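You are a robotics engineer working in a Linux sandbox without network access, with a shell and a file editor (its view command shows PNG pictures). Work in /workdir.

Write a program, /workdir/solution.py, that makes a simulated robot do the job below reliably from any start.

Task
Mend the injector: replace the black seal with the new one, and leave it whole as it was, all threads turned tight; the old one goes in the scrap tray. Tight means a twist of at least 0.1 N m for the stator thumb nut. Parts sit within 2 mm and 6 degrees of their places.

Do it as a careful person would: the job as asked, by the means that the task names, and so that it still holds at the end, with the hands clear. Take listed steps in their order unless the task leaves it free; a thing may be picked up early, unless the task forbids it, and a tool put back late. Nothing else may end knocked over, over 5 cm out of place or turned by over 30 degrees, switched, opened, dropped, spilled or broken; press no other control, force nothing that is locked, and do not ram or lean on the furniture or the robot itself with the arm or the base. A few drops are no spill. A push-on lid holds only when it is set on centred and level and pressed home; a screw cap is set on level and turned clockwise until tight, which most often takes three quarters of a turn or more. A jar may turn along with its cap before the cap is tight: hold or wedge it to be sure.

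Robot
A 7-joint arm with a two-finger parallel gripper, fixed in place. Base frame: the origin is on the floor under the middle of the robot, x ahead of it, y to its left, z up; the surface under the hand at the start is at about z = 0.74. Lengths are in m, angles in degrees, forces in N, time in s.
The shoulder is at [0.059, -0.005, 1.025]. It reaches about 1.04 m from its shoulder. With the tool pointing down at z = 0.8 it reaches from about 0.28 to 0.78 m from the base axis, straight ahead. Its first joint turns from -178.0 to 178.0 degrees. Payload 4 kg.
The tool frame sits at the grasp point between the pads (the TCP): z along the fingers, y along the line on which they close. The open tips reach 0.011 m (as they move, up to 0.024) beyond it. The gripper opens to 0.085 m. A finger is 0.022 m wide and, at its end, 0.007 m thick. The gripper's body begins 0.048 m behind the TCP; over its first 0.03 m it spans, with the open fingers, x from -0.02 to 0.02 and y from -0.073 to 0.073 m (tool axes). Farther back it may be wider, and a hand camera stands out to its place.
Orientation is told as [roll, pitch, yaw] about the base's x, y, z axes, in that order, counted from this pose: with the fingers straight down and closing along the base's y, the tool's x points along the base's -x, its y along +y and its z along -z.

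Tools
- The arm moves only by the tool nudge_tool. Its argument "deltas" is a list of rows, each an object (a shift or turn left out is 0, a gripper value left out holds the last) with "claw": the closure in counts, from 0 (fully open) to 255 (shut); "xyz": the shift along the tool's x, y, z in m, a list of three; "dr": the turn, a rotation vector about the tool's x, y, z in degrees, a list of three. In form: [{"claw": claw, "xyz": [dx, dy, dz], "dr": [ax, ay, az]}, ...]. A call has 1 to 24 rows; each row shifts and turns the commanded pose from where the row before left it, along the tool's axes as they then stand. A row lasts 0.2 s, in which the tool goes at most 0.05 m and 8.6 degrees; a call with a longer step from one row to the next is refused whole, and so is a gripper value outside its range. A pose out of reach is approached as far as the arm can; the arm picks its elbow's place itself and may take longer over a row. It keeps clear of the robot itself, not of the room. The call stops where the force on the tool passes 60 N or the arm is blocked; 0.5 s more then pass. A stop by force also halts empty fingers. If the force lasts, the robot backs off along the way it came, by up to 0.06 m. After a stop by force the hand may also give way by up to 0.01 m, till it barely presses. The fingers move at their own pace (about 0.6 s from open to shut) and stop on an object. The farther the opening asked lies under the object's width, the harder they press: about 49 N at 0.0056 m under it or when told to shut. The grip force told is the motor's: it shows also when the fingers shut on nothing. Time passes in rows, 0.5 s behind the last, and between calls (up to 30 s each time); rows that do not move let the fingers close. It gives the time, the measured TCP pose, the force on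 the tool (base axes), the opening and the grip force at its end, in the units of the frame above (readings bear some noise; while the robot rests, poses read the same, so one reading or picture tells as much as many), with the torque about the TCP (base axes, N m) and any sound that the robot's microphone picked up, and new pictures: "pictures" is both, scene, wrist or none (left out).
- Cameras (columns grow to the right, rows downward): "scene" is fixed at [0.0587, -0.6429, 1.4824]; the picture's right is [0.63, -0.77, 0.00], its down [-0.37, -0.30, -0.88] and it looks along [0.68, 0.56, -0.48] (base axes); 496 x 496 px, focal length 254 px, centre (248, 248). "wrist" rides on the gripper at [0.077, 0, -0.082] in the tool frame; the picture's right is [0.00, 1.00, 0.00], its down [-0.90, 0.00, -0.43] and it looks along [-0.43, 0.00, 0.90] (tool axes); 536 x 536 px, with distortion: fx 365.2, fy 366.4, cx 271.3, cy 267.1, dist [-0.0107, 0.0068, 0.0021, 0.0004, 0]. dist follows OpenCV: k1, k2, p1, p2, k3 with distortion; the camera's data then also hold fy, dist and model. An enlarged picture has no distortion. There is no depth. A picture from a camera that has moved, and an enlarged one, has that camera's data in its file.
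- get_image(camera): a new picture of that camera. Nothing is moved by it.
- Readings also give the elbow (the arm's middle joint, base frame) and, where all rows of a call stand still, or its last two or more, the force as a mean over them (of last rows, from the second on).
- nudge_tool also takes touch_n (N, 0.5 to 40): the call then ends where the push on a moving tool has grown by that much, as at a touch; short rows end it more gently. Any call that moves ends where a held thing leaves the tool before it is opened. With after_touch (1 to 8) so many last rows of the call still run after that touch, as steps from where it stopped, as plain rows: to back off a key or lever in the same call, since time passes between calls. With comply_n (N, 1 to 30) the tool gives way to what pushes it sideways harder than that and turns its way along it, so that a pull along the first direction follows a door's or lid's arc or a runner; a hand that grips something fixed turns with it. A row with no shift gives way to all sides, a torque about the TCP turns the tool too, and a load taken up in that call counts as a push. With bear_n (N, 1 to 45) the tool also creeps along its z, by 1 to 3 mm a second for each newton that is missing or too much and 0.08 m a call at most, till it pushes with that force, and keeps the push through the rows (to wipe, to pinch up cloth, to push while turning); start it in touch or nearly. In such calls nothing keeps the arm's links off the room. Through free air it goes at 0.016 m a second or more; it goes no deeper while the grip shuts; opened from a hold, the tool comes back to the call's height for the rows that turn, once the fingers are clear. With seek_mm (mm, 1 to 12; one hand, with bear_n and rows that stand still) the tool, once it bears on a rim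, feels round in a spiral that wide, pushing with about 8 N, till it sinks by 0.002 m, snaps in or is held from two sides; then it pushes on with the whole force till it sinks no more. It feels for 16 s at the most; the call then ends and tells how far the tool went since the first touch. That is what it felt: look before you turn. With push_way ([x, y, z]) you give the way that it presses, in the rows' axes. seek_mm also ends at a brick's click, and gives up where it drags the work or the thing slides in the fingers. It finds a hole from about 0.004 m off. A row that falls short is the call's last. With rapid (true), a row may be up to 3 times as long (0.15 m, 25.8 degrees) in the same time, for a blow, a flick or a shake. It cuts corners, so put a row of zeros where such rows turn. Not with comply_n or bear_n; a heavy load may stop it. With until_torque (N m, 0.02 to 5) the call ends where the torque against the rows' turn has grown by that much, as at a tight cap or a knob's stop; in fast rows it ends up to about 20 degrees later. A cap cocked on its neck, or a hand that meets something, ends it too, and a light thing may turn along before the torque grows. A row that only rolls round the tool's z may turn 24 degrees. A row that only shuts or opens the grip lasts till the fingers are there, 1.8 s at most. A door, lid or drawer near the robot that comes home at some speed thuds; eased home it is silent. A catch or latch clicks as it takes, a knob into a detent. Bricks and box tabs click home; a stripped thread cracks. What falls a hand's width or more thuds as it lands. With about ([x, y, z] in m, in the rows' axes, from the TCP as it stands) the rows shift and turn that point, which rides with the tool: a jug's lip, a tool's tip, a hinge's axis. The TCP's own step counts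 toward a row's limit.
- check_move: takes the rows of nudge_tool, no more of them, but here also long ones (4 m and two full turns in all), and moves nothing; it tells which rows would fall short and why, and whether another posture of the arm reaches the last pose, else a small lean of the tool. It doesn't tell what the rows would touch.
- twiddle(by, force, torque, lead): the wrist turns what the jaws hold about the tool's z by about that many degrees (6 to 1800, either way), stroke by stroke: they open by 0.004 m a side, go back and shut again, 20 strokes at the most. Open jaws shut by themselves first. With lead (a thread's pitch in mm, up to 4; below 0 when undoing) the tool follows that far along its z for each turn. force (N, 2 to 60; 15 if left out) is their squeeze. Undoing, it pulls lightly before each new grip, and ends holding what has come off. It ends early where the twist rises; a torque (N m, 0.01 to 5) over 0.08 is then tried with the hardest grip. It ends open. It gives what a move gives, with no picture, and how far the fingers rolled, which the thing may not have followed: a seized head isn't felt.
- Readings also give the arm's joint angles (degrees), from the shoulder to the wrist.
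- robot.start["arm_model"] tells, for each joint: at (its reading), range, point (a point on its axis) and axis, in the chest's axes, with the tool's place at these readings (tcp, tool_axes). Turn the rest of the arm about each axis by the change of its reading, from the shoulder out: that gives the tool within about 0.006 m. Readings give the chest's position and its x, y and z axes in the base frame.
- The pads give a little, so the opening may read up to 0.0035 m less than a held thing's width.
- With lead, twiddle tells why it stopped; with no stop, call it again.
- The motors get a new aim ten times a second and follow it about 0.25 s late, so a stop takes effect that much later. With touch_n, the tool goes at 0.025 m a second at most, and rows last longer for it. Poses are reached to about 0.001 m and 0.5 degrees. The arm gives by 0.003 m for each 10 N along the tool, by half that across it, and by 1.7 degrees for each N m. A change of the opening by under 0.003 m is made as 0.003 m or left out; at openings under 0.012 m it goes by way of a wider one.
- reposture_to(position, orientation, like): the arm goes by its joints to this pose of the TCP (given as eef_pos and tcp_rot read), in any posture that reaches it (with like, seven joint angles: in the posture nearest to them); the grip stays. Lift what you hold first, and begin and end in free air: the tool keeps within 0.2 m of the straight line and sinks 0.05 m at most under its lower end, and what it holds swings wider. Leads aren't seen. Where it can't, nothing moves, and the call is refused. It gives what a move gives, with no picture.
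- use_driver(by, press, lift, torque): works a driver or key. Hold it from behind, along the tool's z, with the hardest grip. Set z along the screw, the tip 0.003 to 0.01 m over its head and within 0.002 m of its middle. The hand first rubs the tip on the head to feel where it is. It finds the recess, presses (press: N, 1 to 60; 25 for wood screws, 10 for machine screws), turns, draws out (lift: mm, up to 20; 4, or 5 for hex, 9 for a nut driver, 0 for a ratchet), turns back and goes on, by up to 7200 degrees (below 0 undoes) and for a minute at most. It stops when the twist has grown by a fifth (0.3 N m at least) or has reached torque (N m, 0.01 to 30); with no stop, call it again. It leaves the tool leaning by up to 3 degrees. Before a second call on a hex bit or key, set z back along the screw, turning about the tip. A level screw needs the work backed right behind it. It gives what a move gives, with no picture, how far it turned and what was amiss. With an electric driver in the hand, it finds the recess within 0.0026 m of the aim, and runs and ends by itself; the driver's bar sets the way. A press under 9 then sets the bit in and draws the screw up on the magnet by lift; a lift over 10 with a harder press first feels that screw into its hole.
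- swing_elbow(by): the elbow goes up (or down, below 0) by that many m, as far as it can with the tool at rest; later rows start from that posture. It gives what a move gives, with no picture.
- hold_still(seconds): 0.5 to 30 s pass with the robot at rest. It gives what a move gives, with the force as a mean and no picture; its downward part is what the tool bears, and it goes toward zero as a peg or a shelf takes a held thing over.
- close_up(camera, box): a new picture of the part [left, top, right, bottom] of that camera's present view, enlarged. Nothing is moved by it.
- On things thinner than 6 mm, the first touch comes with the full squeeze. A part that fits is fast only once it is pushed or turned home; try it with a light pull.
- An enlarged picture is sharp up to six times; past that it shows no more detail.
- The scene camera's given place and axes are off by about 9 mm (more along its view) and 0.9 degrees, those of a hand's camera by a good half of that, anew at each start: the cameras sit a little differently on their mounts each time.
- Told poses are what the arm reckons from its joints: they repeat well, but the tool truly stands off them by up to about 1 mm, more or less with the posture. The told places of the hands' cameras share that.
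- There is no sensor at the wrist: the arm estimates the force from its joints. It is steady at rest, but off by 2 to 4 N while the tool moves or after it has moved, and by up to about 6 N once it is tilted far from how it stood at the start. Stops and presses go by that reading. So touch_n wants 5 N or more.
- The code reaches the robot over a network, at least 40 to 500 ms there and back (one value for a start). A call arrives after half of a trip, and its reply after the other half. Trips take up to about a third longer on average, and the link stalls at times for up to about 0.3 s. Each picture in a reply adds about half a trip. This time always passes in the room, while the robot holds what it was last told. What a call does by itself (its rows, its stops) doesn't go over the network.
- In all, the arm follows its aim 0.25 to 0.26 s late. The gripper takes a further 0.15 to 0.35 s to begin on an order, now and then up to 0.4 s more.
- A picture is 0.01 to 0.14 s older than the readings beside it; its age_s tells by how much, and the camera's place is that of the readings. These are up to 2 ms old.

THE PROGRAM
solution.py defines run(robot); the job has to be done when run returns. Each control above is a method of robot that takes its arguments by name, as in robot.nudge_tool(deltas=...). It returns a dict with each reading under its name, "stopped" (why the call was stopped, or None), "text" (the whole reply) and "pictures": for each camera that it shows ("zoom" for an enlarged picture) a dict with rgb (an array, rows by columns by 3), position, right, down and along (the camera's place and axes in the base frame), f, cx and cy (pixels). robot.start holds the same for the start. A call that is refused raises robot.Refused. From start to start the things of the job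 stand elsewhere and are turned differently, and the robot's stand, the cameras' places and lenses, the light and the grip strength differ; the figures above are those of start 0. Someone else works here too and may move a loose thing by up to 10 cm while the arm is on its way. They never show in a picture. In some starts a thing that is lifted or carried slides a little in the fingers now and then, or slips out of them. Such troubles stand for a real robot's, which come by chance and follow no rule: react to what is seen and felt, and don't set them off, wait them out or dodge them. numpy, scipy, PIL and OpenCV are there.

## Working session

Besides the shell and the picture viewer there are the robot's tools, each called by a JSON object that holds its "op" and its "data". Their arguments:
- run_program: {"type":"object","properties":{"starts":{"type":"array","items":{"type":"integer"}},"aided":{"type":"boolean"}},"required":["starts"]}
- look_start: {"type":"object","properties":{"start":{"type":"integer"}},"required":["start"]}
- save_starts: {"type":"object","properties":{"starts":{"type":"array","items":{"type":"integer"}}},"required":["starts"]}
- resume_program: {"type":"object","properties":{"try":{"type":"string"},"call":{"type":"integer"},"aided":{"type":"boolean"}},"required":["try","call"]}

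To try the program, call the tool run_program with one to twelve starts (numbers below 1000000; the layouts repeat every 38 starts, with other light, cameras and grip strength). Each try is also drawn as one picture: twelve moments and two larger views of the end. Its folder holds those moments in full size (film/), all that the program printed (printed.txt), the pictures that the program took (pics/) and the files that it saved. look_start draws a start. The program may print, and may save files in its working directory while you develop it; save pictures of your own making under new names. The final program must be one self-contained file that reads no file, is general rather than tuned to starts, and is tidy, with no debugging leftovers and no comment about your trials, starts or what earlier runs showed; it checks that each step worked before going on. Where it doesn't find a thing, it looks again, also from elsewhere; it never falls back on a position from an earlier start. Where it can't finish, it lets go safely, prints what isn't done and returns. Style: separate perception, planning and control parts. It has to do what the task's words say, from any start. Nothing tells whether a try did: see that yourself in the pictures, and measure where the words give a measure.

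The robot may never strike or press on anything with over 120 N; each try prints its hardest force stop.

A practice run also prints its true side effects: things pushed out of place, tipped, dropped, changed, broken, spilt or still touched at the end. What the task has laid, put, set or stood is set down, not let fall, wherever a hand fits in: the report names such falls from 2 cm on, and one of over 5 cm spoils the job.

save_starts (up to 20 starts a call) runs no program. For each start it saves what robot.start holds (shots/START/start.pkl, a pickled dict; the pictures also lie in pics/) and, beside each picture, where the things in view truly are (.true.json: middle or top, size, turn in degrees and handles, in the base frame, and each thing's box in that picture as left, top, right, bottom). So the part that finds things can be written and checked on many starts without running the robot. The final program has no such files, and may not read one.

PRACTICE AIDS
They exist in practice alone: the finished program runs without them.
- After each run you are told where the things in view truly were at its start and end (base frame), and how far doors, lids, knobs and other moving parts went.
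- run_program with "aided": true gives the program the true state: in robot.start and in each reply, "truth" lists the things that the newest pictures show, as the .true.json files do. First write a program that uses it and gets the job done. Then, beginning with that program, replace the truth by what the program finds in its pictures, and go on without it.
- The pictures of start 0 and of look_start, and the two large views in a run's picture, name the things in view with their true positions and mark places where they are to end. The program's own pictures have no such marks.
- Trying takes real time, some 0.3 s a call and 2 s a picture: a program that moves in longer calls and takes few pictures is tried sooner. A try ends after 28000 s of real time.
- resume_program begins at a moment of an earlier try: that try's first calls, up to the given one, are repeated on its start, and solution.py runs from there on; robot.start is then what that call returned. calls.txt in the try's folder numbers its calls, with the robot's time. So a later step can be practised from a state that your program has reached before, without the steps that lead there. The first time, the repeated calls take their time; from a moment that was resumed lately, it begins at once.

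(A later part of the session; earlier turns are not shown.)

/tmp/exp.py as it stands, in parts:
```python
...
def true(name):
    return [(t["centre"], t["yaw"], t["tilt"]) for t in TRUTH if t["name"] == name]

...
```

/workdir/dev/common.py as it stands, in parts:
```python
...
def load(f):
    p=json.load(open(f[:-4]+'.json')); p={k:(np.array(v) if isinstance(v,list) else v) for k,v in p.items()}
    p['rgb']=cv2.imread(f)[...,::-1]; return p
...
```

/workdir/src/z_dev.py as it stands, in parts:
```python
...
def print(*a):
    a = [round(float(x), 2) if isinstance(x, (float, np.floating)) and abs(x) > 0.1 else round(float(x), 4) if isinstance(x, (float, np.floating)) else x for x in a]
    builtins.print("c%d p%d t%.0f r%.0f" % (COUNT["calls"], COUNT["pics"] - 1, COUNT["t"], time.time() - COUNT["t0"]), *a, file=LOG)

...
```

```bash
cd /workdir && cat old/v1/g_job.py
```

```text
# ======================================================================================
# The job
# ======================================================================================

CLEAR_Z = BODY_Z + NUT_SEAT + NUT.height + 8 * MM
STROKE = 305.0


class Job:
    def __init__(self, robot):
        self.robot = robot
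        self.arm = Arm(robot)
        self.camera = Camera(robot, self.arm)
        self.bench = BenchMap()
        self.things = {}
        self.parked = {}
        self.stand = None
        self.held = None
        self.turned = []

    def overlook(self, point):
        self.arm.travel(overlook(at_height(point, BENCH_Z), 0.44, 0.09), 1.0, FULL_GAP)
        self.bench.add(self.camera.wide())

    def survey(self):
        glimpse = BenchMap(cell=5 * MM)
        glimpse.add(View(self.robot.start["pictures"]["scene"]), from_hand=False)
        valve = origin(glimpse.find(VALVE_PLATE, least=0.3))
        tray = origin(glimpse.find(SCRAP_TRAY, least=0.3))
        board = origin(glimpse.find(SEAL_BOARD, avoid=valve, least=0.3))
        self.arm.untwist()
        self.overlook((tray + board) / 2)
        self.overlook(heading(azimuth(valve)) * 0.5)
        self.overlook(valve)
        self.things[VALVE_PLATE] = self.bench.find(VALVE_PLATE)
        self.things[SCRAP_TRAY] = self.bench.find(SCRAP_TRAY)
        self.things[SEAL_BOARD] = self.bench.find(SEAL_BOARD, avoid=origin(self.things[VALVE_PLATE]))
        print("things", [origin(p) for p in self.things.values()])

    def calibrate(self):
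        plate = self.things[VALVE_PLATE]
        pose = upright(at_height(origin(plate), BODY_Z + HEAD_SEAT), yaw_of(plate))
        sightings = []
        for swing in (None, 80, 0, -80):
            top = place(pose, 25 * MM * UP)
            if swing is None:
                self.arm.move(overlook(top, 0.17))
            else:
                self.arm.move(viewpoint(top, easy_yaw(top) + swing, 0.06, 0.035))
            view = self.camera.zoom(top, 0.12 if swing is None else 0.09)
            pose = locate(view, WHOLE_VALVE, pose, 0.025 if swing is None else 0.014, FLOATING,
                          24 if swing is None else 6, mm(-8, 0, 8) if swing is None else (0,))
            sightings.append((view, pose))
            pose = upright(origin(pose), yaw_of(pose))
        self.camera.correction, head, miss = calibrate_camera(sightings, BODY_Z + HEAD_SEAT)
        self.stand = head @ frame(-HEAD_SEAT * UP)
        print("calibrated", origin(self.camera.correction) / MM, origin(self.stand) / MM, yaw_of(self.stand), miss / MM)

    def sight(self, part, guess, yaw, spread=0.006, **options):
        top = place(guess, part.height * UP)
        self.arm.travel(viewpoint(top, yaw), CLEAR_Z + 0.03, part.width + 0.016)
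        view = self.camera.zoom(top, part.width + 2 * spread + 0.012)
        pose = locate(view, part, guess, spread, **options)
        print("sight", part.name, None if pose is None else (origin(pose) - origin(guess)) / MM)
        return guess if pose is None else pose

    def grasp(self, part, pose, yaw, gap):
        target = grip_pose(part, pose, yaw)
        over = shifted(target, (part.height - part.tips + 4 * MM) * UP)
        self.arm.move(over, gap=gap)
        self.arm.settle(over, 0.5 * MM)
        if self.arm.lower(over[2, 3] - target[2, 3], 9):
            print("touched on the way down")
        self.arm.settle(target, 0.5 * MM, 3)
        self.held = inverse(self.arm.pose) @ pose
        self.held[1, 3] = 0.0

    def inspect(self, part):
        guess = self.arm.pose @ self.held
        view = self.camera.zoom(place(guess, 0.6 * part.height * UP), part.width + 0.022)
        guess = self.camera.tool_in(view) @ self.held
        pose = locate(view, part, guess, 0.004, FLOATING, 9)
        if pose is not None:
            change = inverse(guess) @ pose
            print("in hand", part.name, origin(change) / MM, yaw_of(change), tilt_of(change), self.arm.gap)
            return inverse(self.camera.tool_in(view)) @ pose
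        print("in hand not seen", part.name, self.arm.gap)

    def stud(self, side, height):
        return self.stand @ frame([side * 21 * MM, 0, height])

    def unscrew(self, side):
        arm = self.arm
        nut = self.stud(side, NUT_SEAT)
        nut = self.sight(NUT, nut, easy_yaw(origin(nut)))
        yaw = easy_yaw(origin(nut)) - STROKE / 2
        arm.move(tool_pose(origin(grip_pose(NUT, nut, yaw)) + 0.02 * UP, yaw + 60))
        self.grasp(NUT, nut, yaw, 0.026)
        for stroke in range(20):
            level = arm.pose[2, 3]
            arm.send([{"claw": 255}, plunge_row(-4 * MM)] + roll_rows(-STROKE))
            rise = arm.pose[2, 3] - level
            print("stroke", stroke, rise / MM)
            if rise > 2.6 * MM:
                level = arm.pose[2, 3]
                arm.rise(4 * MM)
                if arm.pose[2, 3] - level > 2.5 * MM:
                    break
                arm.rise(-4 * MM)
            arm.send([plunge_row(3.4 * MM), {"claw": claw_for(0.025)}] + roll_rows(STROKE))
        self.turned.append(stroke + 1)
        self.held = frame([0, 0, tip_reach(NUT.width) + NUT.tips], TOOL_DOWN)

    def park(self, part, key):
        arm = self.arm
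        spot = parking_spot(self.bench, origin(self.stand), [origin(p) for p in self.parked.values()])
        reach = self.held[2, 3] - part.foot
        arm.rise(CLEAR_Z + reach - arm.aim[2, 3], 0.006)
        self.inspect(part)
        yaw = easy_yaw(spot) + (wrap(tool_angles(arm.aim)[2] - easy_yaw(origin(arm.aim))) if part.keyed else 0)
        arm.travel(tool_pose(spot + (reach + 0.012) * UP, yaw), CLEAR_Z + reach)
        self.inspect(part)
        touched = arm.lower(0.022, 6)
        pose = arm.pose @ self.held
        print("parked", key, touched, origin(pose) / MM, arm.gap)
        self.parked[key] = upright(at_height(origin(pose), BENCH_Z - part.foot), yaw_of(pose))
        arm.grip(part.width + 0.014)
        arm.rise(0.04)

    def take(self, part, guess, across=0.0):
        yaw = nearest_yaw(yaw_of(guess) + 90 + across, origin(guess)) if part.keyed else easy_yaw(origin(guess))
        pose = self.sight(part, guess, yaw)
        if part.keyed:
            yaw += wrap(yaw_of(pose) - yaw_of(guess), 180)
        self.grasp(part, pose, yaw, part.width + 0.014)
        self.arm.grip(0)
        print("took", part.name, self.arm.gap)

    def look_around(self, height):
        top = place(self.stand, height * UP)
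        for swing, ahead in ((0, 0.02), (90, 0.06)):
            self.arm.travel(viewpoint(top, nearest_yaw(yaw_of(self.stand) + swing, top), 0.09, ahead), CLEAR_Z + 0.03)
            self.camera.zoom(top, 0.08)

    def fit(self, part, seat, entry):
        arm = self.arm
        reach = self.held[2, 3] - part.foot
        arm.rise(0.02, 0.005)
        self.inspect(part)
        if part.keyed:
            options = [seat @ upright([0, 0, 0], half) for half in (0, 180)]
            seat = min(options, key=lambda p: abs(wrap(tool_angles(p @ inverse(self.held))[2] - easy_yaw(origin(p)))))
            yaw = tool_angles(seat @ inverse(self.held))[2]
        else:
            yaw = easy_yaw(origin(seat)) + STROKE / 2
            arm.travel(viewpoint(at_height(origin(seat), CLEAR_Z + reach), yaw - STROKE / 2, 0, 0.06), CLEAR_Z + reach)
            self.camera.zoom(place(self.stand, 0.03 * UP), 0.08)
        arm.travel(viewpoint(at_height(origin(seat), CLEAR_Z + reach), yaw, 0, 0.06 if part.keyed else 0), CLEAR_Z + reach)
        if part.keyed:
            self.camera.zoom(place(self.stand, 0.02 * UP), 0.08)
        seen = self.inspect(part)
        if part.keyed and seen is not None:
            self.held = seen
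        target = seat @ inverse(self.held) if part.keyed else tool_pose(origin(seat) + reach * UP + self.held[0, 3] * heading(yaw), yaw)
        over = shifted(target, (entry + 3 * MM) * UP)
        arm.travel(over, arm.aim[2, 3])
        arm.settle(over)
        self.camera.zoom(origin(seat) + (entry + 0.005) * UP, part.width + 0.03)
        for attempt in range(3):
            touched = arm.lower(arm.aim[2, 3] - target[2, 3] + 8 * MM, 9 if part.keyed else 6)
            short = arm.pose[2, 3] - target[2, 3]
            print("fit", part.name, touched, (origin(arm.pose) - origin(target)) / MM, arm.reading["contact_force"])
            if short < 1.5 * MM or not part.keyed:
                break
            arm.adopt(self.robot.nudge_tool(deltas=[{}] * 3, bear_n=12, seek_mm=3))
            print(arm.reading["text"][-300:], (origin(arm.pose) - origin(target)) / MM)
        self.camera.zoom(origin(seat) + 0.01 * UP, part.width + 0.03)
        if part.keyed:
            arm.lower(0.016, 20)
            print("pressed", (origin(arm.pose) - origin(target)) / MM)
            arm.grip(part.width + 0.014)
            arm.rise(0.03)

    def screw(self):
        arm = self.arm
        for stroke in range(16):
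            level = arm.pose[2, 3]
            stopped = arm.send([{"claw": 255}, plunge_row(3 * MM)])
            before = arm.aim
            stopped = arm.send(roll_rows(STROKE), until_torque=0.3)
            print("screw", stroke, (arm.pose[2, 3] - level) / MM, stopped, arm.reading["wrist_torque"])
            if stopped:
                self.robot.hold_still(seconds=1)
                arm.grip(0.025)
                arm.adopt(self.robot.twiddle(by=200, torque=0.2, lead=0.7))
                print(arm.reading["text"][-250:])
                break
            if stroke < 2:
                level = arm.pose[2, 3]
                arm.rise(7 * MM)
                print("pull", (arm.pose[2, 3] - level) / MM)
                arm.rise(-7 * MM)
            arm.send([plunge_row(-2.4 * MM), {"claw": claw_for(0.025)}] + roll_rows(-STROKE))
            if stroke % 4 == 0:
                self.camera.zoom(origin(arm.pose) - 0.02 * UP, 0.05)
        arm.rise(0.03)

    def steps(self):
        def old_seal():
            self.look_around(0.015)
            true = [t for t in TRUTH if t["name"] == "black seal"][0]
            self.pins = wrap(true["yaw"] + 90 - yaw_of(self.stand), 180)
            print("old seal", true, self.pins)
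            pose = upright(place(self.stand, SEAL_SEAT * UP), true["yaw"] + 90)
            self.take(OLD_SEAL, pose, -90 - self.pins)
            self.arm.rise(0.008, 0.002)
            self.arm.rise(CLEAR_Z + 0.025 - self.arm.aim[2, 3], 0.01)
            self.inspect(OLD_SEAL)
            tray = origin(self.things[SCRAP_TRAY])
            self.arm.travel(tool_pose(at_height(tray, CLEAR_Z + 0.025), easy_yaw(tray)), CLEAR_Z + 0.025)
            self.camera.wide()
            self.arm.rise(-0.1)
            self.arm.lower(0.04, 6)
            self.arm.grip(0.035)
            self.arm.rise(0.08)
            self.camera.wide()
            self.look_around(0.015)

        def new_seal():
            board = self.things[SEAL_BOARD]
            guess = upright(at_height(origin(board), PEDESTAL_Z))
            pose = self.sight(NEW_SEAL, guess, easy_yaw(origin(guess)), 0.02)
            self.take(NEW_SEAL, pose, -90 - self.pins)
            self.fit(NEW_SEAL, self.stand @ upright(SEAL_SEAT * UP, self.pins), PIN_TOP - SEAL_SEAT + 2 * MM)

        def off(part, seat):
            self.look_around(0.03)
            self.take(part, self.stand @ frame(seat * UP))
            self.park(part, part.name)

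        def on(part, seat):
            self.look_around(0.02)
            self.take(part, self.parked[part.name])
            self.fit(part, self.stand @ frame(seat * UP), STUD_TOP - seat)

        def nut_on(side):
            self.take(NUT, self.parked[side])
            self.fit(NUT, self.stud(side, NUT_SEAT), STUD_TOP - NUT_SEAT)
            self.screw()
            self.look_around(0.04)

        return [self.survey, self.calibrate,
                lambda: self.unscrew(1), lambda: self.park(NUT, 1),
                lambda: self.unscrew(-1), lambda: self.park(NUT, -1),
                lambda: off(HEAD, HEAD_SEAT), lambda: off(RING, RING_SEAT), old_seal, new_seal,
                lambda: on(RING, RING_SEAT), lambda: on(HEAD, HEAD_SEAT), lambda: nut_on(1)]
```

```bash
cd /workdir && cat dev/common.py dev/tr.py dev/moves.py dev/pm.py dev/inhand.py; ls runs | tail -20; cat runs/010_start5/log.txt | cut -c1-220 | head -170
```

```text
import sys,glob,json,pickle,os
src=''.join(open(f).read() for f in sorted(glob.glob('/workdir/src/[a-y]_*.py')))
exec(compile(src,'src','exec'))
np.set_printoptions(precision=3,suppress=True,linewidth=200)
def load(f):
    p=json.load(open(f[:-4]+'.json')); p={k:(np.array(v) if isinstance(v,list) else v) for k,v in p.items()}
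    p['rgb']=cv2.imread(f)[...,::-1]; return p
def draw(view,edges,pose,im=None,col=(255,0,0),k=1):
    im=cv2.resize(view.rgb.astype(np.uint8),None,fx=k,fy=k) if im is None else im
    pts,_,_=edge_points(view,edges,pose)
    for u in view.project(place(pose,pts)):
        cv2.circle(im,tuple(np.round(((u+0.5)*k-0.5)*16).astype(int).tolist()),14,col,-1,cv2.LINE_AA,4)
    return im
def mont(ims,cols,out='/workdir/dev/a.png',size=400,labels=None):
    ims=[cv2.resize(np.clip(i,0,255).astype(np.uint8),(size,size),interpolation=cv2.INTER_AREA) for i in ims]
    if labels:
        for i,l in zip(ims,labels): cv2.putText(i,str(l),(3,14),0,0.45,(255,255,0),1)
    while len(ims)%cols: ims.append(np.zeros_like(ims[0]))
    cv2.imwrite(out,np.vstack([np.hstack(ims[i:i+cols]) for i in range(0,len(ims),cols)])[...,::-1])
def true0(s):
    th={}
    for c in ('scene','wrist'):
        for t in json.load(open(f'/workdir/shots/{s%38}/pics/000_{c}.true.json'))['things']: th[t['name']]=t
    return th
def v(*a): return np.array(a,float)*MM
def radii(view,edges,pose,reach=0.6*MM):
    """per edge: least-squares offset of radius and centre (mm) in its own plane"""
    pts,out,own=edge_points(view,edges,pose); dark=np.array([e.dark for e in edges])[own]
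    found,n,w=trace_edges(view,pose,pts,out,dark,reach); res=[]
    for k,e in enumerate(edges):
        m=(own==k)&(w>0.5)
        if m.sum()<8: res.append([np.nan]*4); continue
        f=lambda x:((view.project(place(pose,pts[m]+out[m]*x[0]*MM+v(x[1],x[2],0)))-found[m])*n[m]).sum(1)
        r=least_squares(f,[0,0,0],loss='cauchy',f_scale=0.4); res.append([e.radius/MM+r.x[0],e.middle[0]/MM+r.x[1],e.middle[1]/MM+r.x[2],np.median(abs(r.fun))])
    return np.array(res)
def note(*a): pass
def notes(run):
    out=[]; f=open(f'/workdir/runs/{run}/notes.pkl','rb')
    while True:
        try: out.append(pickle.load(f))
        except EOFError: return out
def pics(run): return sorted(glob.glob(f'/workdir/runs/{run}/pics/*.png'))
def view_of(run,n):
    vw=View(load(pics(run)[n['pic']])); vw.pose=n['cam']; return vw
def trace(run): return [json.loads(l) for l in open(f'/workdir/runs/{run}/trace.jsonl')]
import sys,json
run=sys.argv[1]; a,b=int(sys.argv[2]),int(sys.argv[3])
for l in open(f'/workdir/runs/{run}/trace.jsonl'):
    r=json.loads(l)
    if not a<=r['n']<=b: continue
    if 'eef_pos' not in r: print(r['n'],r['call'],'pic',r['pic'],r['by'][1:3]); continue
    row=r['rows']
    rs='' if not row else str(row[0])+'x'+str({k:([round(x*(1000 if k=='xyz' else 1),1) for x in v] if isinstance(v,list) else v) for k,v in row[1].items()}).replace("'","").replace(' ','')
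    print(r['n'],'t%.0f'%r['t'],r['by'][1] if len(sys.argv)<5 else r['by'][1:4],rs,r['kw'] or '',[round(x*1000,1) for x in r['eef_pos']],r['tcp_rot'],'F',r['contact_force'],'g',r['finger_gap'],r['grasp_force'],'j7',r['joint angles'][6],(r['stopped'] or '')[:70],r.get('sound') or r.get('heard') or '')
exec(open('/workdir/dev/common.py').read())
# list the truth of each thing whenever it changes
for run in sys.argv[2:]:
    last={}; print('##',run); eef=None
    for r in trace(run):
        if 'eef_pos' in r: eef=r['eef_pos']; gap=r['finger_gap']
        for t in r.get('truth',[]):
            if not any(w in t['name'] for w in sys.argv[1].split(',')) or 'centre' not in t: continue
            c=np.array(t['centre'])
            if t['name'] not in last or np.linalg.norm(c-last[t['name']])>0.003:
                print(r['n'],'p',r['pic'],t['name'],c,t['yaw'],t['tilt'],'INHAND' if eef and apart(c,eef)<0.01 and abs(c[2]-eef[2])<0.035 else '')
            last[t['name']]=c
import sys
exec(open('/workdir/dev/common.py').read())
run=sys.argv[1]; cols=int(sys.argv[2]); size=int(sys.argv[3])
fs=sorted(glob.glob(f'/workdir/runs/{run}/pics/*.png'))
idx=[int(a) for a in sys.argv[4:]]
mont([cv2.imread(fs[i])[...,::-1] for i in idx],cols,size=size,labels=idx)
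exec(open('/workdir/dev/common.py').read())
# true pose of the held thing in the tool frame at each picture
for run in sys.argv[1:]:
    print('##',run); out=[]; lastname=None
    for r in trace(run):
        if 'eef_pos' in r:
            tool=tool_pose(r['eef_pos'],r['tcp_rot'][2],r['tcp_rot'][1],r['tcp_rot'][0]); force=r['grasp_force']
            if force<5: lastname=None
        for t in r.get('truth',[]):
            if 'centre' not in t or force<5 or 'stand' in t['name']: continue
            l=place(inverse(tool),t['centre'])/MM
            if np.hypot(*l[:2])<9 and 0<l[2]<24:
                out.append(('\n'+t['name'][-9:] if t['name']!=lastname else '')+' p%d(%.1f %.1f %.1f y%.0f t%d)'%(r['pic'],*l,wrap(t['yaw']-tool_angles(tool)[2],180),t['tilt'])); lastname=t['name']
    print(''.join(out))
002_start1
005_start0
006_start0
007_start0
008_start1
008_start14
008_start36
008_start7
009_start1
009_start10
009_start37
010_start0
010_start1
010_start10
010_start22
010_start37
010_start5
011_start5
012_start5
c0 p1 t0 r0 === step 0
c7 p4 t18 r39 things [array([0.6 , 0.35, 0.74]), array([0.5 , 0.51, 0.74]), array([0.38, 0.6 , 0.74])]
c7 p4 t18 r39 === step 1
c9 p5 t23 r50     locate valve 0.78 [1.   1.   1.   1.   1.   0.99 0.85]
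c11 p6 t28 r58     locate valve 0.8 [1.   1.   1.   1.   1.   0.86 0.88]
c13 p7 t31 r64     locate valve 0.82 [1.   1.   1.   1.   0.96 1.   0.79]
c15 p8 t35 r70     locate valve 0.83 [1.   1.   1.   1.   0.92 1.   0.92]
c15 p8 t35 r70 calibrated [ 1.06  3.93 -6.19] [598.03 342.24 803.63] 134.73 0.2
c15 p8 t35 r70 === step 2
c17 p9 t38 r76     locate thumb nut 0.62 [1.   0.44]
c17 p9 t38 r76 sight thumb nut [0.67 0.54 1.88]
c24 p9 t56 r115 stroke 0 0.9
c26 p9 t68 r152 stroke 1 1.5
c28 p9 t81 r190 stroke 2 1.4
c30 p9 t94 r225 stroke 3 0.9
c32 p9 t106 r255 stroke 4 2.5
c34 p9 t118 r285 stroke 5 0.8
c36 p9 t132 r315 stroke 6 3.4
c37 p9 t133 r319 === step 3
c39 p10 t135 r324     locate thumb nut 0.63 [1.   0.46]
c39 p10 t135 r324 in hand thumb nut [-0.57 -0.02 -1.38] -0.0023 0.87 0.016
c42 p11 t142 r340     locate thumb nut 0.3 [0.6 0.5]
c42 p11 t142 r340 in hand not seen thumb nut 0.016
c43 p11 t144 r343 parked 1 True [466.99 291.83 743.91] 0.016
c45 p11 t147 r346 === step 4
c48 p12 t150 r352     locate thumb nut 0.7 [1.   0.46]
c48 p12 t150 r352 sight thumb nut [ 0.83 -0.13  1.95]
c56 p12 t168 r389 stroke 0 1.0
c58 p12 t181 r423 stroke 1 1.1
c60 p12 t193 r457 stroke 2 1.2
c62 p12 t206 r486 stroke 3 1.2
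c64 p12 t219 r512 stroke 4 2.1
c66 p12 t232 r539 stroke 5 2.3
c68 p12 t245 r566 stroke 6 3.3
c69 p12 t247 r569 === step 5
c71 p13 t248 r574     locate thumb nut 0.58 [1.   0.51]
c71 p13 t248 r574 in hand thumb nut [-0.5  -0.07 -1.79] 0.0022 0.94 0.016
c74 p14 t256 r590     locate thumb nut 0.34 [0.65 0.45]
c74 p14 t256 r590 in hand not seen thumb nut 0.016
c75 p14 t258 r593 parked -1 True [555.36 202.8  744.11] 0.016
c77 p14 t260 r596 === step 6
c85 p17 t271 r611     locate stator head 0.65 [0.96 1.   0.68 0.79 0.61 0.11 1.  ]
c85 p17 t271 r611 sight stator head [-0.01  0.03 -0.46]
c92 p17 t281 r623 took stator head 0.055
c94 p18 t283 r630     locate stator head 0.53 [1.   1.   1.   1.   0.02 0.19 0.62]
c94 p18 t283 r630 in hand stator head [-0.1  -0.17  0.74] -0.58 0.91 0.055
c97 p19 t288 r640     locate stator head 0.58 [1.   1.   1.   1.   0.25 0.15 0.65]
c97 p19 t288 r640 in hand stator head [-0.04 -0.18  0.54] -0.73 0.91 0.055
c98 p19 t291 r644 parked stator head True [462.93 391.11 743.28] 0.055
c100 p19 t294 r647 === step 7
c108 p22 t305 r664     locate stator ring 0.49 [0.61 0.25 0.93 0.58]
c108 p22 t305 r664 sight stator ring [-0.31  0.14 -0.68]
c112 p22 t312 r672 took stator ring 0.055
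c114 p23 t315 r680     locate stator ring 0.59 [0.9  0.31 0.84 0.98]
c114 p23 t315 r680 in hand stator ring [-0.2   0.23 -0.26] 0.25 0.0405 0.055
c117 p24 t320 r690     locate stator ring 0.64 [0.89 0.3  0.87 0.75]
c117 p24 t320 r690 in hand stator ring [-0.17  0.16 -0.35] 0.13 0.0509 0.055
c118 p24 t322 r694 parked stator ring True [631.01 115.9  741.36] 0.055
c120 p24 t325 r697 === step 8
c125 p26 t333 r708 old seal {'name': 'black seal', 'centre': [0.597, 0.343, 0.812], 'size': [0.025, 0.025, 0.009], 'yaw': -45.0, 'tilt': 0, 'foot_top_z': [0.808, 0.817]} -89.73
c128 p27 t338 r714     locate black seal 0.78 [0.89 0.86 0.81 0.88]
c128 p27 t338 r714 sight black seal [-0.05  0.28 -2.16]
c135 p27 t347 r724 took black seal 0.025
c138 p28 t350 r731     locate black seal 0.75 [0.89 0.93 0.67 0.93]
c138 p28 t350 r731 in hand black seal [-0.07  0.15  0.81] -0.0611 0.27 0.025
c150 p32 t370 r760 === step 9
c153 p33 t375 r766     locate new seal 0.87 [1.   1.   0.99 1.  ]
c153 p33 t375 r766 sight new seal [-6.44  3.44  1.93]
c157 p34 t381 r773     locate new seal 0.9 [1.   1.   0.99 1.  ]
c157 p34 t381 r773 sight new seal [-0.14  0.01 -0.27]
c166 p34 t392 r784 took new seal 0.0254
c168 p35 t394 r789     locate new seal 0.72 [1.   1.   0.76 0.97]
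c168 p35 t394 r789 in hand new seal [ 0.14 -0.64  0.16] 0.0551 4.94 0.0254
c172 p37 t399 r801     locate new seal 0.7 [0.99 1.   0.77 0.95]
c172 p37 t399 r801 in hand new seal [ 0.2  -1.05 -0.14] -0.21 4.88 0.0254
c179 p38 t408 r817 fit new seal True [ 0.54 -0.04 -2.26] [-0.1, 0.2, 0.3]
c181 p39 t410 r824 pressed [ 0.54 -0.14 -2.36]
c183 p39 t413 r827 === step 10
c191 p42 t424 r841     locate stator ring 0.83 [1.   0.21 0.97 0.91]
c191 p42 t424 r841 sight stator ring [ 0.2  -0.22  0.95]
c196 p42 t432 r849 took stator ring 0.055
c198 p43 t434 r853     locate stator ring 0.59 [0.89 0.31 0.88 0.8 ]
c198 p43 t434 r853 in hand stator ring [-0.18  0.55 -0.47] 0.23 0.17 0.055
c202 p45 t438 r862     locate stator ring 0.55 [1.   0.33 0.77 1.  ]
c202 p45 t438 r862 in hand stator ring [ 0.26  0.45 -0.67] 0.23 0.36 0.055
c213 p46 t452 r888 fit stator ring True [ 0.2  -0.2  -0.85] [-1.7, 0.0, 1.0]
c215 p47 t455 r895 pressed [ 0.4   0.   -1.65]
c217 p47 t457 r899 === step 11
c225 p50 t469 r915     locate stator head 0.8 [0.93 1.   0.54 0.68 1.   0.29 0.96]
c225 p50 t469 r915 sight stator head [0.13 0.26 0.87]
c229 p50 t476 r922 took stator head 0.055
c231 p51 t478 r927     locate stator head 0.51 [1.   1.   1.   1.   0.18 0.11 0.65]
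c231 p51 t478 r927 in hand stator head [-0.13  0.13 -0.55] -0.66 0.75 0.055
c235 p53 t482 r937     locate stator head 0.53 [1.   1.   1.   1.   0.11 0.18 0.56]
c235 p53 t482 r937 in hand stator head [-0.12  0.05 -0.39] -0.79 0.57 0.055
c241 p54 t490 r953 fit stator head True [-0.38  0.22  0.25] [-0.2, 0.2, -0.6]
c243 p55 t493 r961 pressed [-0.18  0.82  0.05]
c245 p55 t495 r965 === step 12
c249 p56 t500 r972     locate thumb nut 0.68 [1.   0.38]
c249 p56 t500 r972 sight thumb nut [0.76 0.29 3.38]
c253 p56 t506 r979 took thumb nut 0.0156
c255 p57 t508 r984     locate thumb nut 0.18 [0.11 0.09]
c255 p57 t508 r984 in hand not seen thumb nut 0.0156
c260 p59 t518 r1005     locate thumb nut 0.64 [1.   0.44]
c260 p59 t518 r1005 in hand thumb nut [ 0.67 -0.18 -1.14] 0.0026 1.22 0.0156
c271 p60 t529 r1026 fit thumb nut True [-0.86 -0.16  5.84] [0.2, 0.6, 0.6]
c274 p61 t536 r1046 screw 0 -0.8 None [0.06, 0.18, -0.02]
c275 p61 t537 r1049 pull 0.1
c280 p62 t554 r1084 screw 1 -1.1 None [0.08, 0.11, 0.02]
c281 p62 t555 r1087 pull 0.1
c285 p62 t570 r1115 screw 2 -0.2 None [-0.04, -0.08, -0.02]
c288 p62 t583 r1144 screw 3 -1.3 None [0.09, 0.08, 0.16]
c291 p62 t596 r1175 screw 4 0.2 None [-0.01, 0.36, 0.19]
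c295 p63 t610 r1211 screw 5 -0.5 None [-0.12, 0.05, 0.14]
c298 p63 t625 r1250 screw 6 -1.1 stopped in row 13: the torque grew by the amount asked; the commanded pose is now the measured one [0.04, -0.04, 0.15]
c301 p63 t646 r1290 58.2, -54.8, 85.2, -138.3]
elbow: [0.27, 0.3141, 1.2101]
chest position: [0.0001, 0.0, 1.0249]
chest axes: [[1.0, 0.0, 0.0], [0.0, 1.0, 0.0], [0.0, 0.0, 1.0]]
fingers rolled: 2.0
strokes: 2
stopped: the twist at the wrist rose to the torque asked for
```

```bash
cd /workdir && python3 -c "
import json
print(json.dumps(json.load(open('shots/0/pics/000_scene.true.json')),indent=0)[:4000].replace('\n',' '))
"; ls shots/0 shots/0/pics; cat old/v1/e_planning.py; cat old/v1/d_parts.py
```

```text
{ "time_s": 0.0, "things": [ { "name": "valve stand", "centre": [ 0.618, -0.107, 0.791 ], "size": [ 0.13, 0.1, 0.103 ], "yaw": -52.0, "tilt": 0, "foot_top_z": [ 0.74, 0.843 ], "box": [ 213, 309, 247, 330 ] }, { "name": "stator ring", "centre": [ 0.618, -0.107, 0.811 ], "size": [ 0.055, 0.055, 0.018 ], "yaw": -52.0, "tilt": 0, "foot_top_z": [ 0.802, 0.82 ], "box": [ 224, 308, 237, 314 ] }, { "name": "stator head", "centre": [ 0.618, -0.107, 0.827 ], "size": [ 0.055, 0.055, 0.02 ], "yaw": -52.0, "tilt": 0, "foot_top_z": [ 0.817, 0.838 ], "box": [ 223, 299, 237, 311 ] }, { "name": "stator thumb nut", "centre": [ 0.605, -0.091, 0.846 ], "size": [ 0.017, 0.017, 0.022 ], "yaw": -52.0, "tilt": 0, "foot_top_z": [ 0.835, 0.857 ] }, { "name": "stator thumb nut", "centre": [ 0.631, -0.124, 0.846 ], "size": [ 0.017, 0.017, 0.022 ], "yaw": -52.0, "tilt": 0, "foot_top_z": [ 0.835, 0.857 ] }, { "name": "scrap", "top": [ 0.534, 0.093, 0.744 ], "size": [ 0.104, 0.084 ], "yaw": -164.0 } ] }
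shots/0:
pics
start.pkl

shots/0/pics:
000_scene.json
000_scene.png
000_scene.true.json
000_wrist.json
000_wrist.png
000_wrist.true.json


# ======================================================================================
# Planning
# ======================================================================================

def tip_reach(gap):
    """How far the fingertips reach beyond the TCP at an opening."""
    return np.sqrt(0.0571 ** 2 - (0.0376 - (FULL_GAP - gap) / 2) ** 2) - 0.0331


def easy_yaw(point):
    """The tool's yaw that leaves the wrist in the middle of its range."""
    return azimuth(point) + 180


def nearest_yaw(yaw, point):
    """Of a yaw and its opposite, the one that suits the wrist better."""
    return easy_yaw(point) + wrap(yaw - easy_yaw(point), 180)


def viewpoint(point, yaw, height=0.05, ahead=0.02):
    """An upright tool pose that far over a point, with the point that far towards the camera."""
    return tool_pose(point + height * UP + ahead * heading(yaw), yaw)


def overlook(point, distance, inward=0.0):
    """A tool pose whose camera looks straight down on a point from that distance."""
    yaw = easy_yaw(point)
    leaning = tool_pose([0, 0, 0], yaw, 25)
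    camera = point + distance * UP + inward * heading(yaw)
    return shifted(leaning, camera - place(leaning, CAMERA_MOUNT))


def grip_pose(part, pose, yaw):
    return tool_pose(origin(pose) + (part.tips + tip_reach(part.width)) * UP, yaw)


def parking_spot(bench, valve, taken):
    """A bare, well reachable place on the bench near the valve, or None."""
    points = bench.grid.points()
    room = bench.clearance()
    for other in taken:
        room = np.minimum(room, np.linalg.norm(points[..., :2] - other[:2], axis=-1) - 0.035)
    reach = np.hypot(points[..., 0], points[..., 1])
    way = np.linalg.norm(points[..., :2] - valve[:2], axis=-1)
    cost = way + 2 * np.maximum(0.09 - room, 0) + 1.5 * np.maximum(np.abs(reach - 0.56) - 0.08, 0)
    cost[(room < 0.06) | (way < 0.14) | (reach < 0.38) | (reach > 0.74)] = np.inf
    index = peak(-cost)
    return points[index] if np.isfinite(cost[index]) else None


# ======================================================================================
# Perception: the parts of the valve
# ======================================================================================

def mm(*values):
    return np.array(values, float) * MM


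def rim(radius, z, near=False):
    return Edge(mm(0, 0, z), radius * MM, False, near)


def holes(radius, z, *places):
    return [Edge(mm(x, y, z), radius * MM, True) for x, y in places]


# A part's frame lies in the middle of its underside, with x along the line of its holes.
# foot: its lowest point; tips: how high up its side the fingertips end; keyed: its turn matters.
Part = namedtuple("Part", "name edges width height foot tips keyed")
STUD_PLACES = [(-21, 0), (21, 0)]
PORTS = holes(2.0, 18, (5.3, 5.3), (5.3, -5.3), (-5.3, 5.3), (-5.3, -5.3))
SEAL_EDGES = holes(2.0, 9, (-8, 0), (8, 0)) + [rim(12.5, 9), rim(12.5, 0, near=True)]

HEAD = Part("stator head", PORTS + holes(3.0, 15, *STUD_PLACES) + [rim(27.5, 15)],
            55 * MM, 18 * MM, -3 * MM, 4 * MM, True)
RING = Part("stator ring", holes(3.0, 18, *STUD_PLACES) + [rim(27.5, 18), rim(27.5, 0, near=True)],
            55 * MM, 18 * MM, 0.0, 5 * MM, True)
NEW_SEAL = Part("new seal", SEAL_EDGES, 25 * MM, 9 * MM, 0.0, 0.5 * MM, True)
OLD_SEAL = NEW_SEAL._replace(name="black seal")
NUT = Part("thumb nut", holes(2.8, 22, (0, 0)) + [rim(8.3, 21)], 17 * MM, 22 * MM, 0.0, 10 * MM, False)
WHOLE_VALVE = Part("valve", PORTS + holes(2.8, 37, *STUD_PLACES) + [rim(27.5, 15)],
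                   55 * MM, 37 * MM, 0.0, 0.0, True)

# Heights over the top of the valve's body, where the stand's frame lies.
BODY_Z = BENCH_Z + 62 * MM
RING_SEAT, SEAL_SEAT, HEAD_SEAT, NUT_SEAT = mm(0, 8, 18, 33)
STUD_TOP, PIN_TOP = mm(41, 14)
PEDESTAL_Z = BENCH_Z + 15 * MM


def locate(view, part, guess, spread, freedom=STANDING, yaw_spread=90, heights=(0.0,)):
    """The pose of an upright part near the guess, or None if the picture doesn't show it."""
    cell = max(0.25 * MM, spread / 90, 0.9 * view.pixel_size(origin(guess)))
    yaws = np.arange(-yaw_spread, yaw_spread + 0.1, 3.0) if part.keyed else [0.0]
    tries = [search_edges(view, part.edges, guess @ frame(z * UP), spread, yaws, cell) for z in heights]
    pose, score = max(tries, key=lambda found: found[1])
    fit = fit_edges(view, part.edges, pose, freedom * [1, 1, 1, 1, 1, part.keyed], max(0.8 * MM, 2 * cell))
    note("locate", view, part, guess, score, fit)
    return fit.pose if score > 0.35 and fit.support.mean() > 0.45 else None


def calibrate_camera(sightings, height):
    """The true place of the camera on its mount, from views of one upright thing.

    Each sighting is a view and the thing's pose as fitted in it. Returns the correction
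    to the told camera pose, the thing's pose, and the largest remaining miss.
    """
    marks = mm([25, 0, 15], [-25, 0, 15], [0, 25, 15], [0, -25, 15])
    first = sightings[0][1]
    seen = []
    for view, pose in sightings:
        half_turns = round(wrap(yaw_of(pose) - yaw_of(first)) / 180)
        seen.append((view.told, place(inverse(view.pose) @ pose @ upright([0, 0, 0], 180 * half_turns), marks)))

    def unpack(x):
        return frame(x[:3] * MM, turn(x[3:6])), upright(origin(first) + x[6:9] * MM, yaw_of(first) + x[9])

    def misses(x):
        correction, thing = unpack(x)
        return np.array([place(told @ correction, local) - place(thing, marks) for told, local in seen]) / MM

    def costs(x):
        return np.r_[misses(x).ravel() / 0.3, x[:3] / 6, x[3:6] / 0.6, (unpack(x)[1][2, 3] - height) / (0.7 * MM)]

    best = least_squares(costs, np.zeros(10)).x
    return *unpack(best), np.abs(misses(best)).max() * MM
```

```bash
cd /workdir && python3 dev/pm.py 010_start5 4 380 0 2 3 4 5 9 10 11 17 22 26 27 30 32 33 37 42 46 59 60
```

```text
(no output)
```

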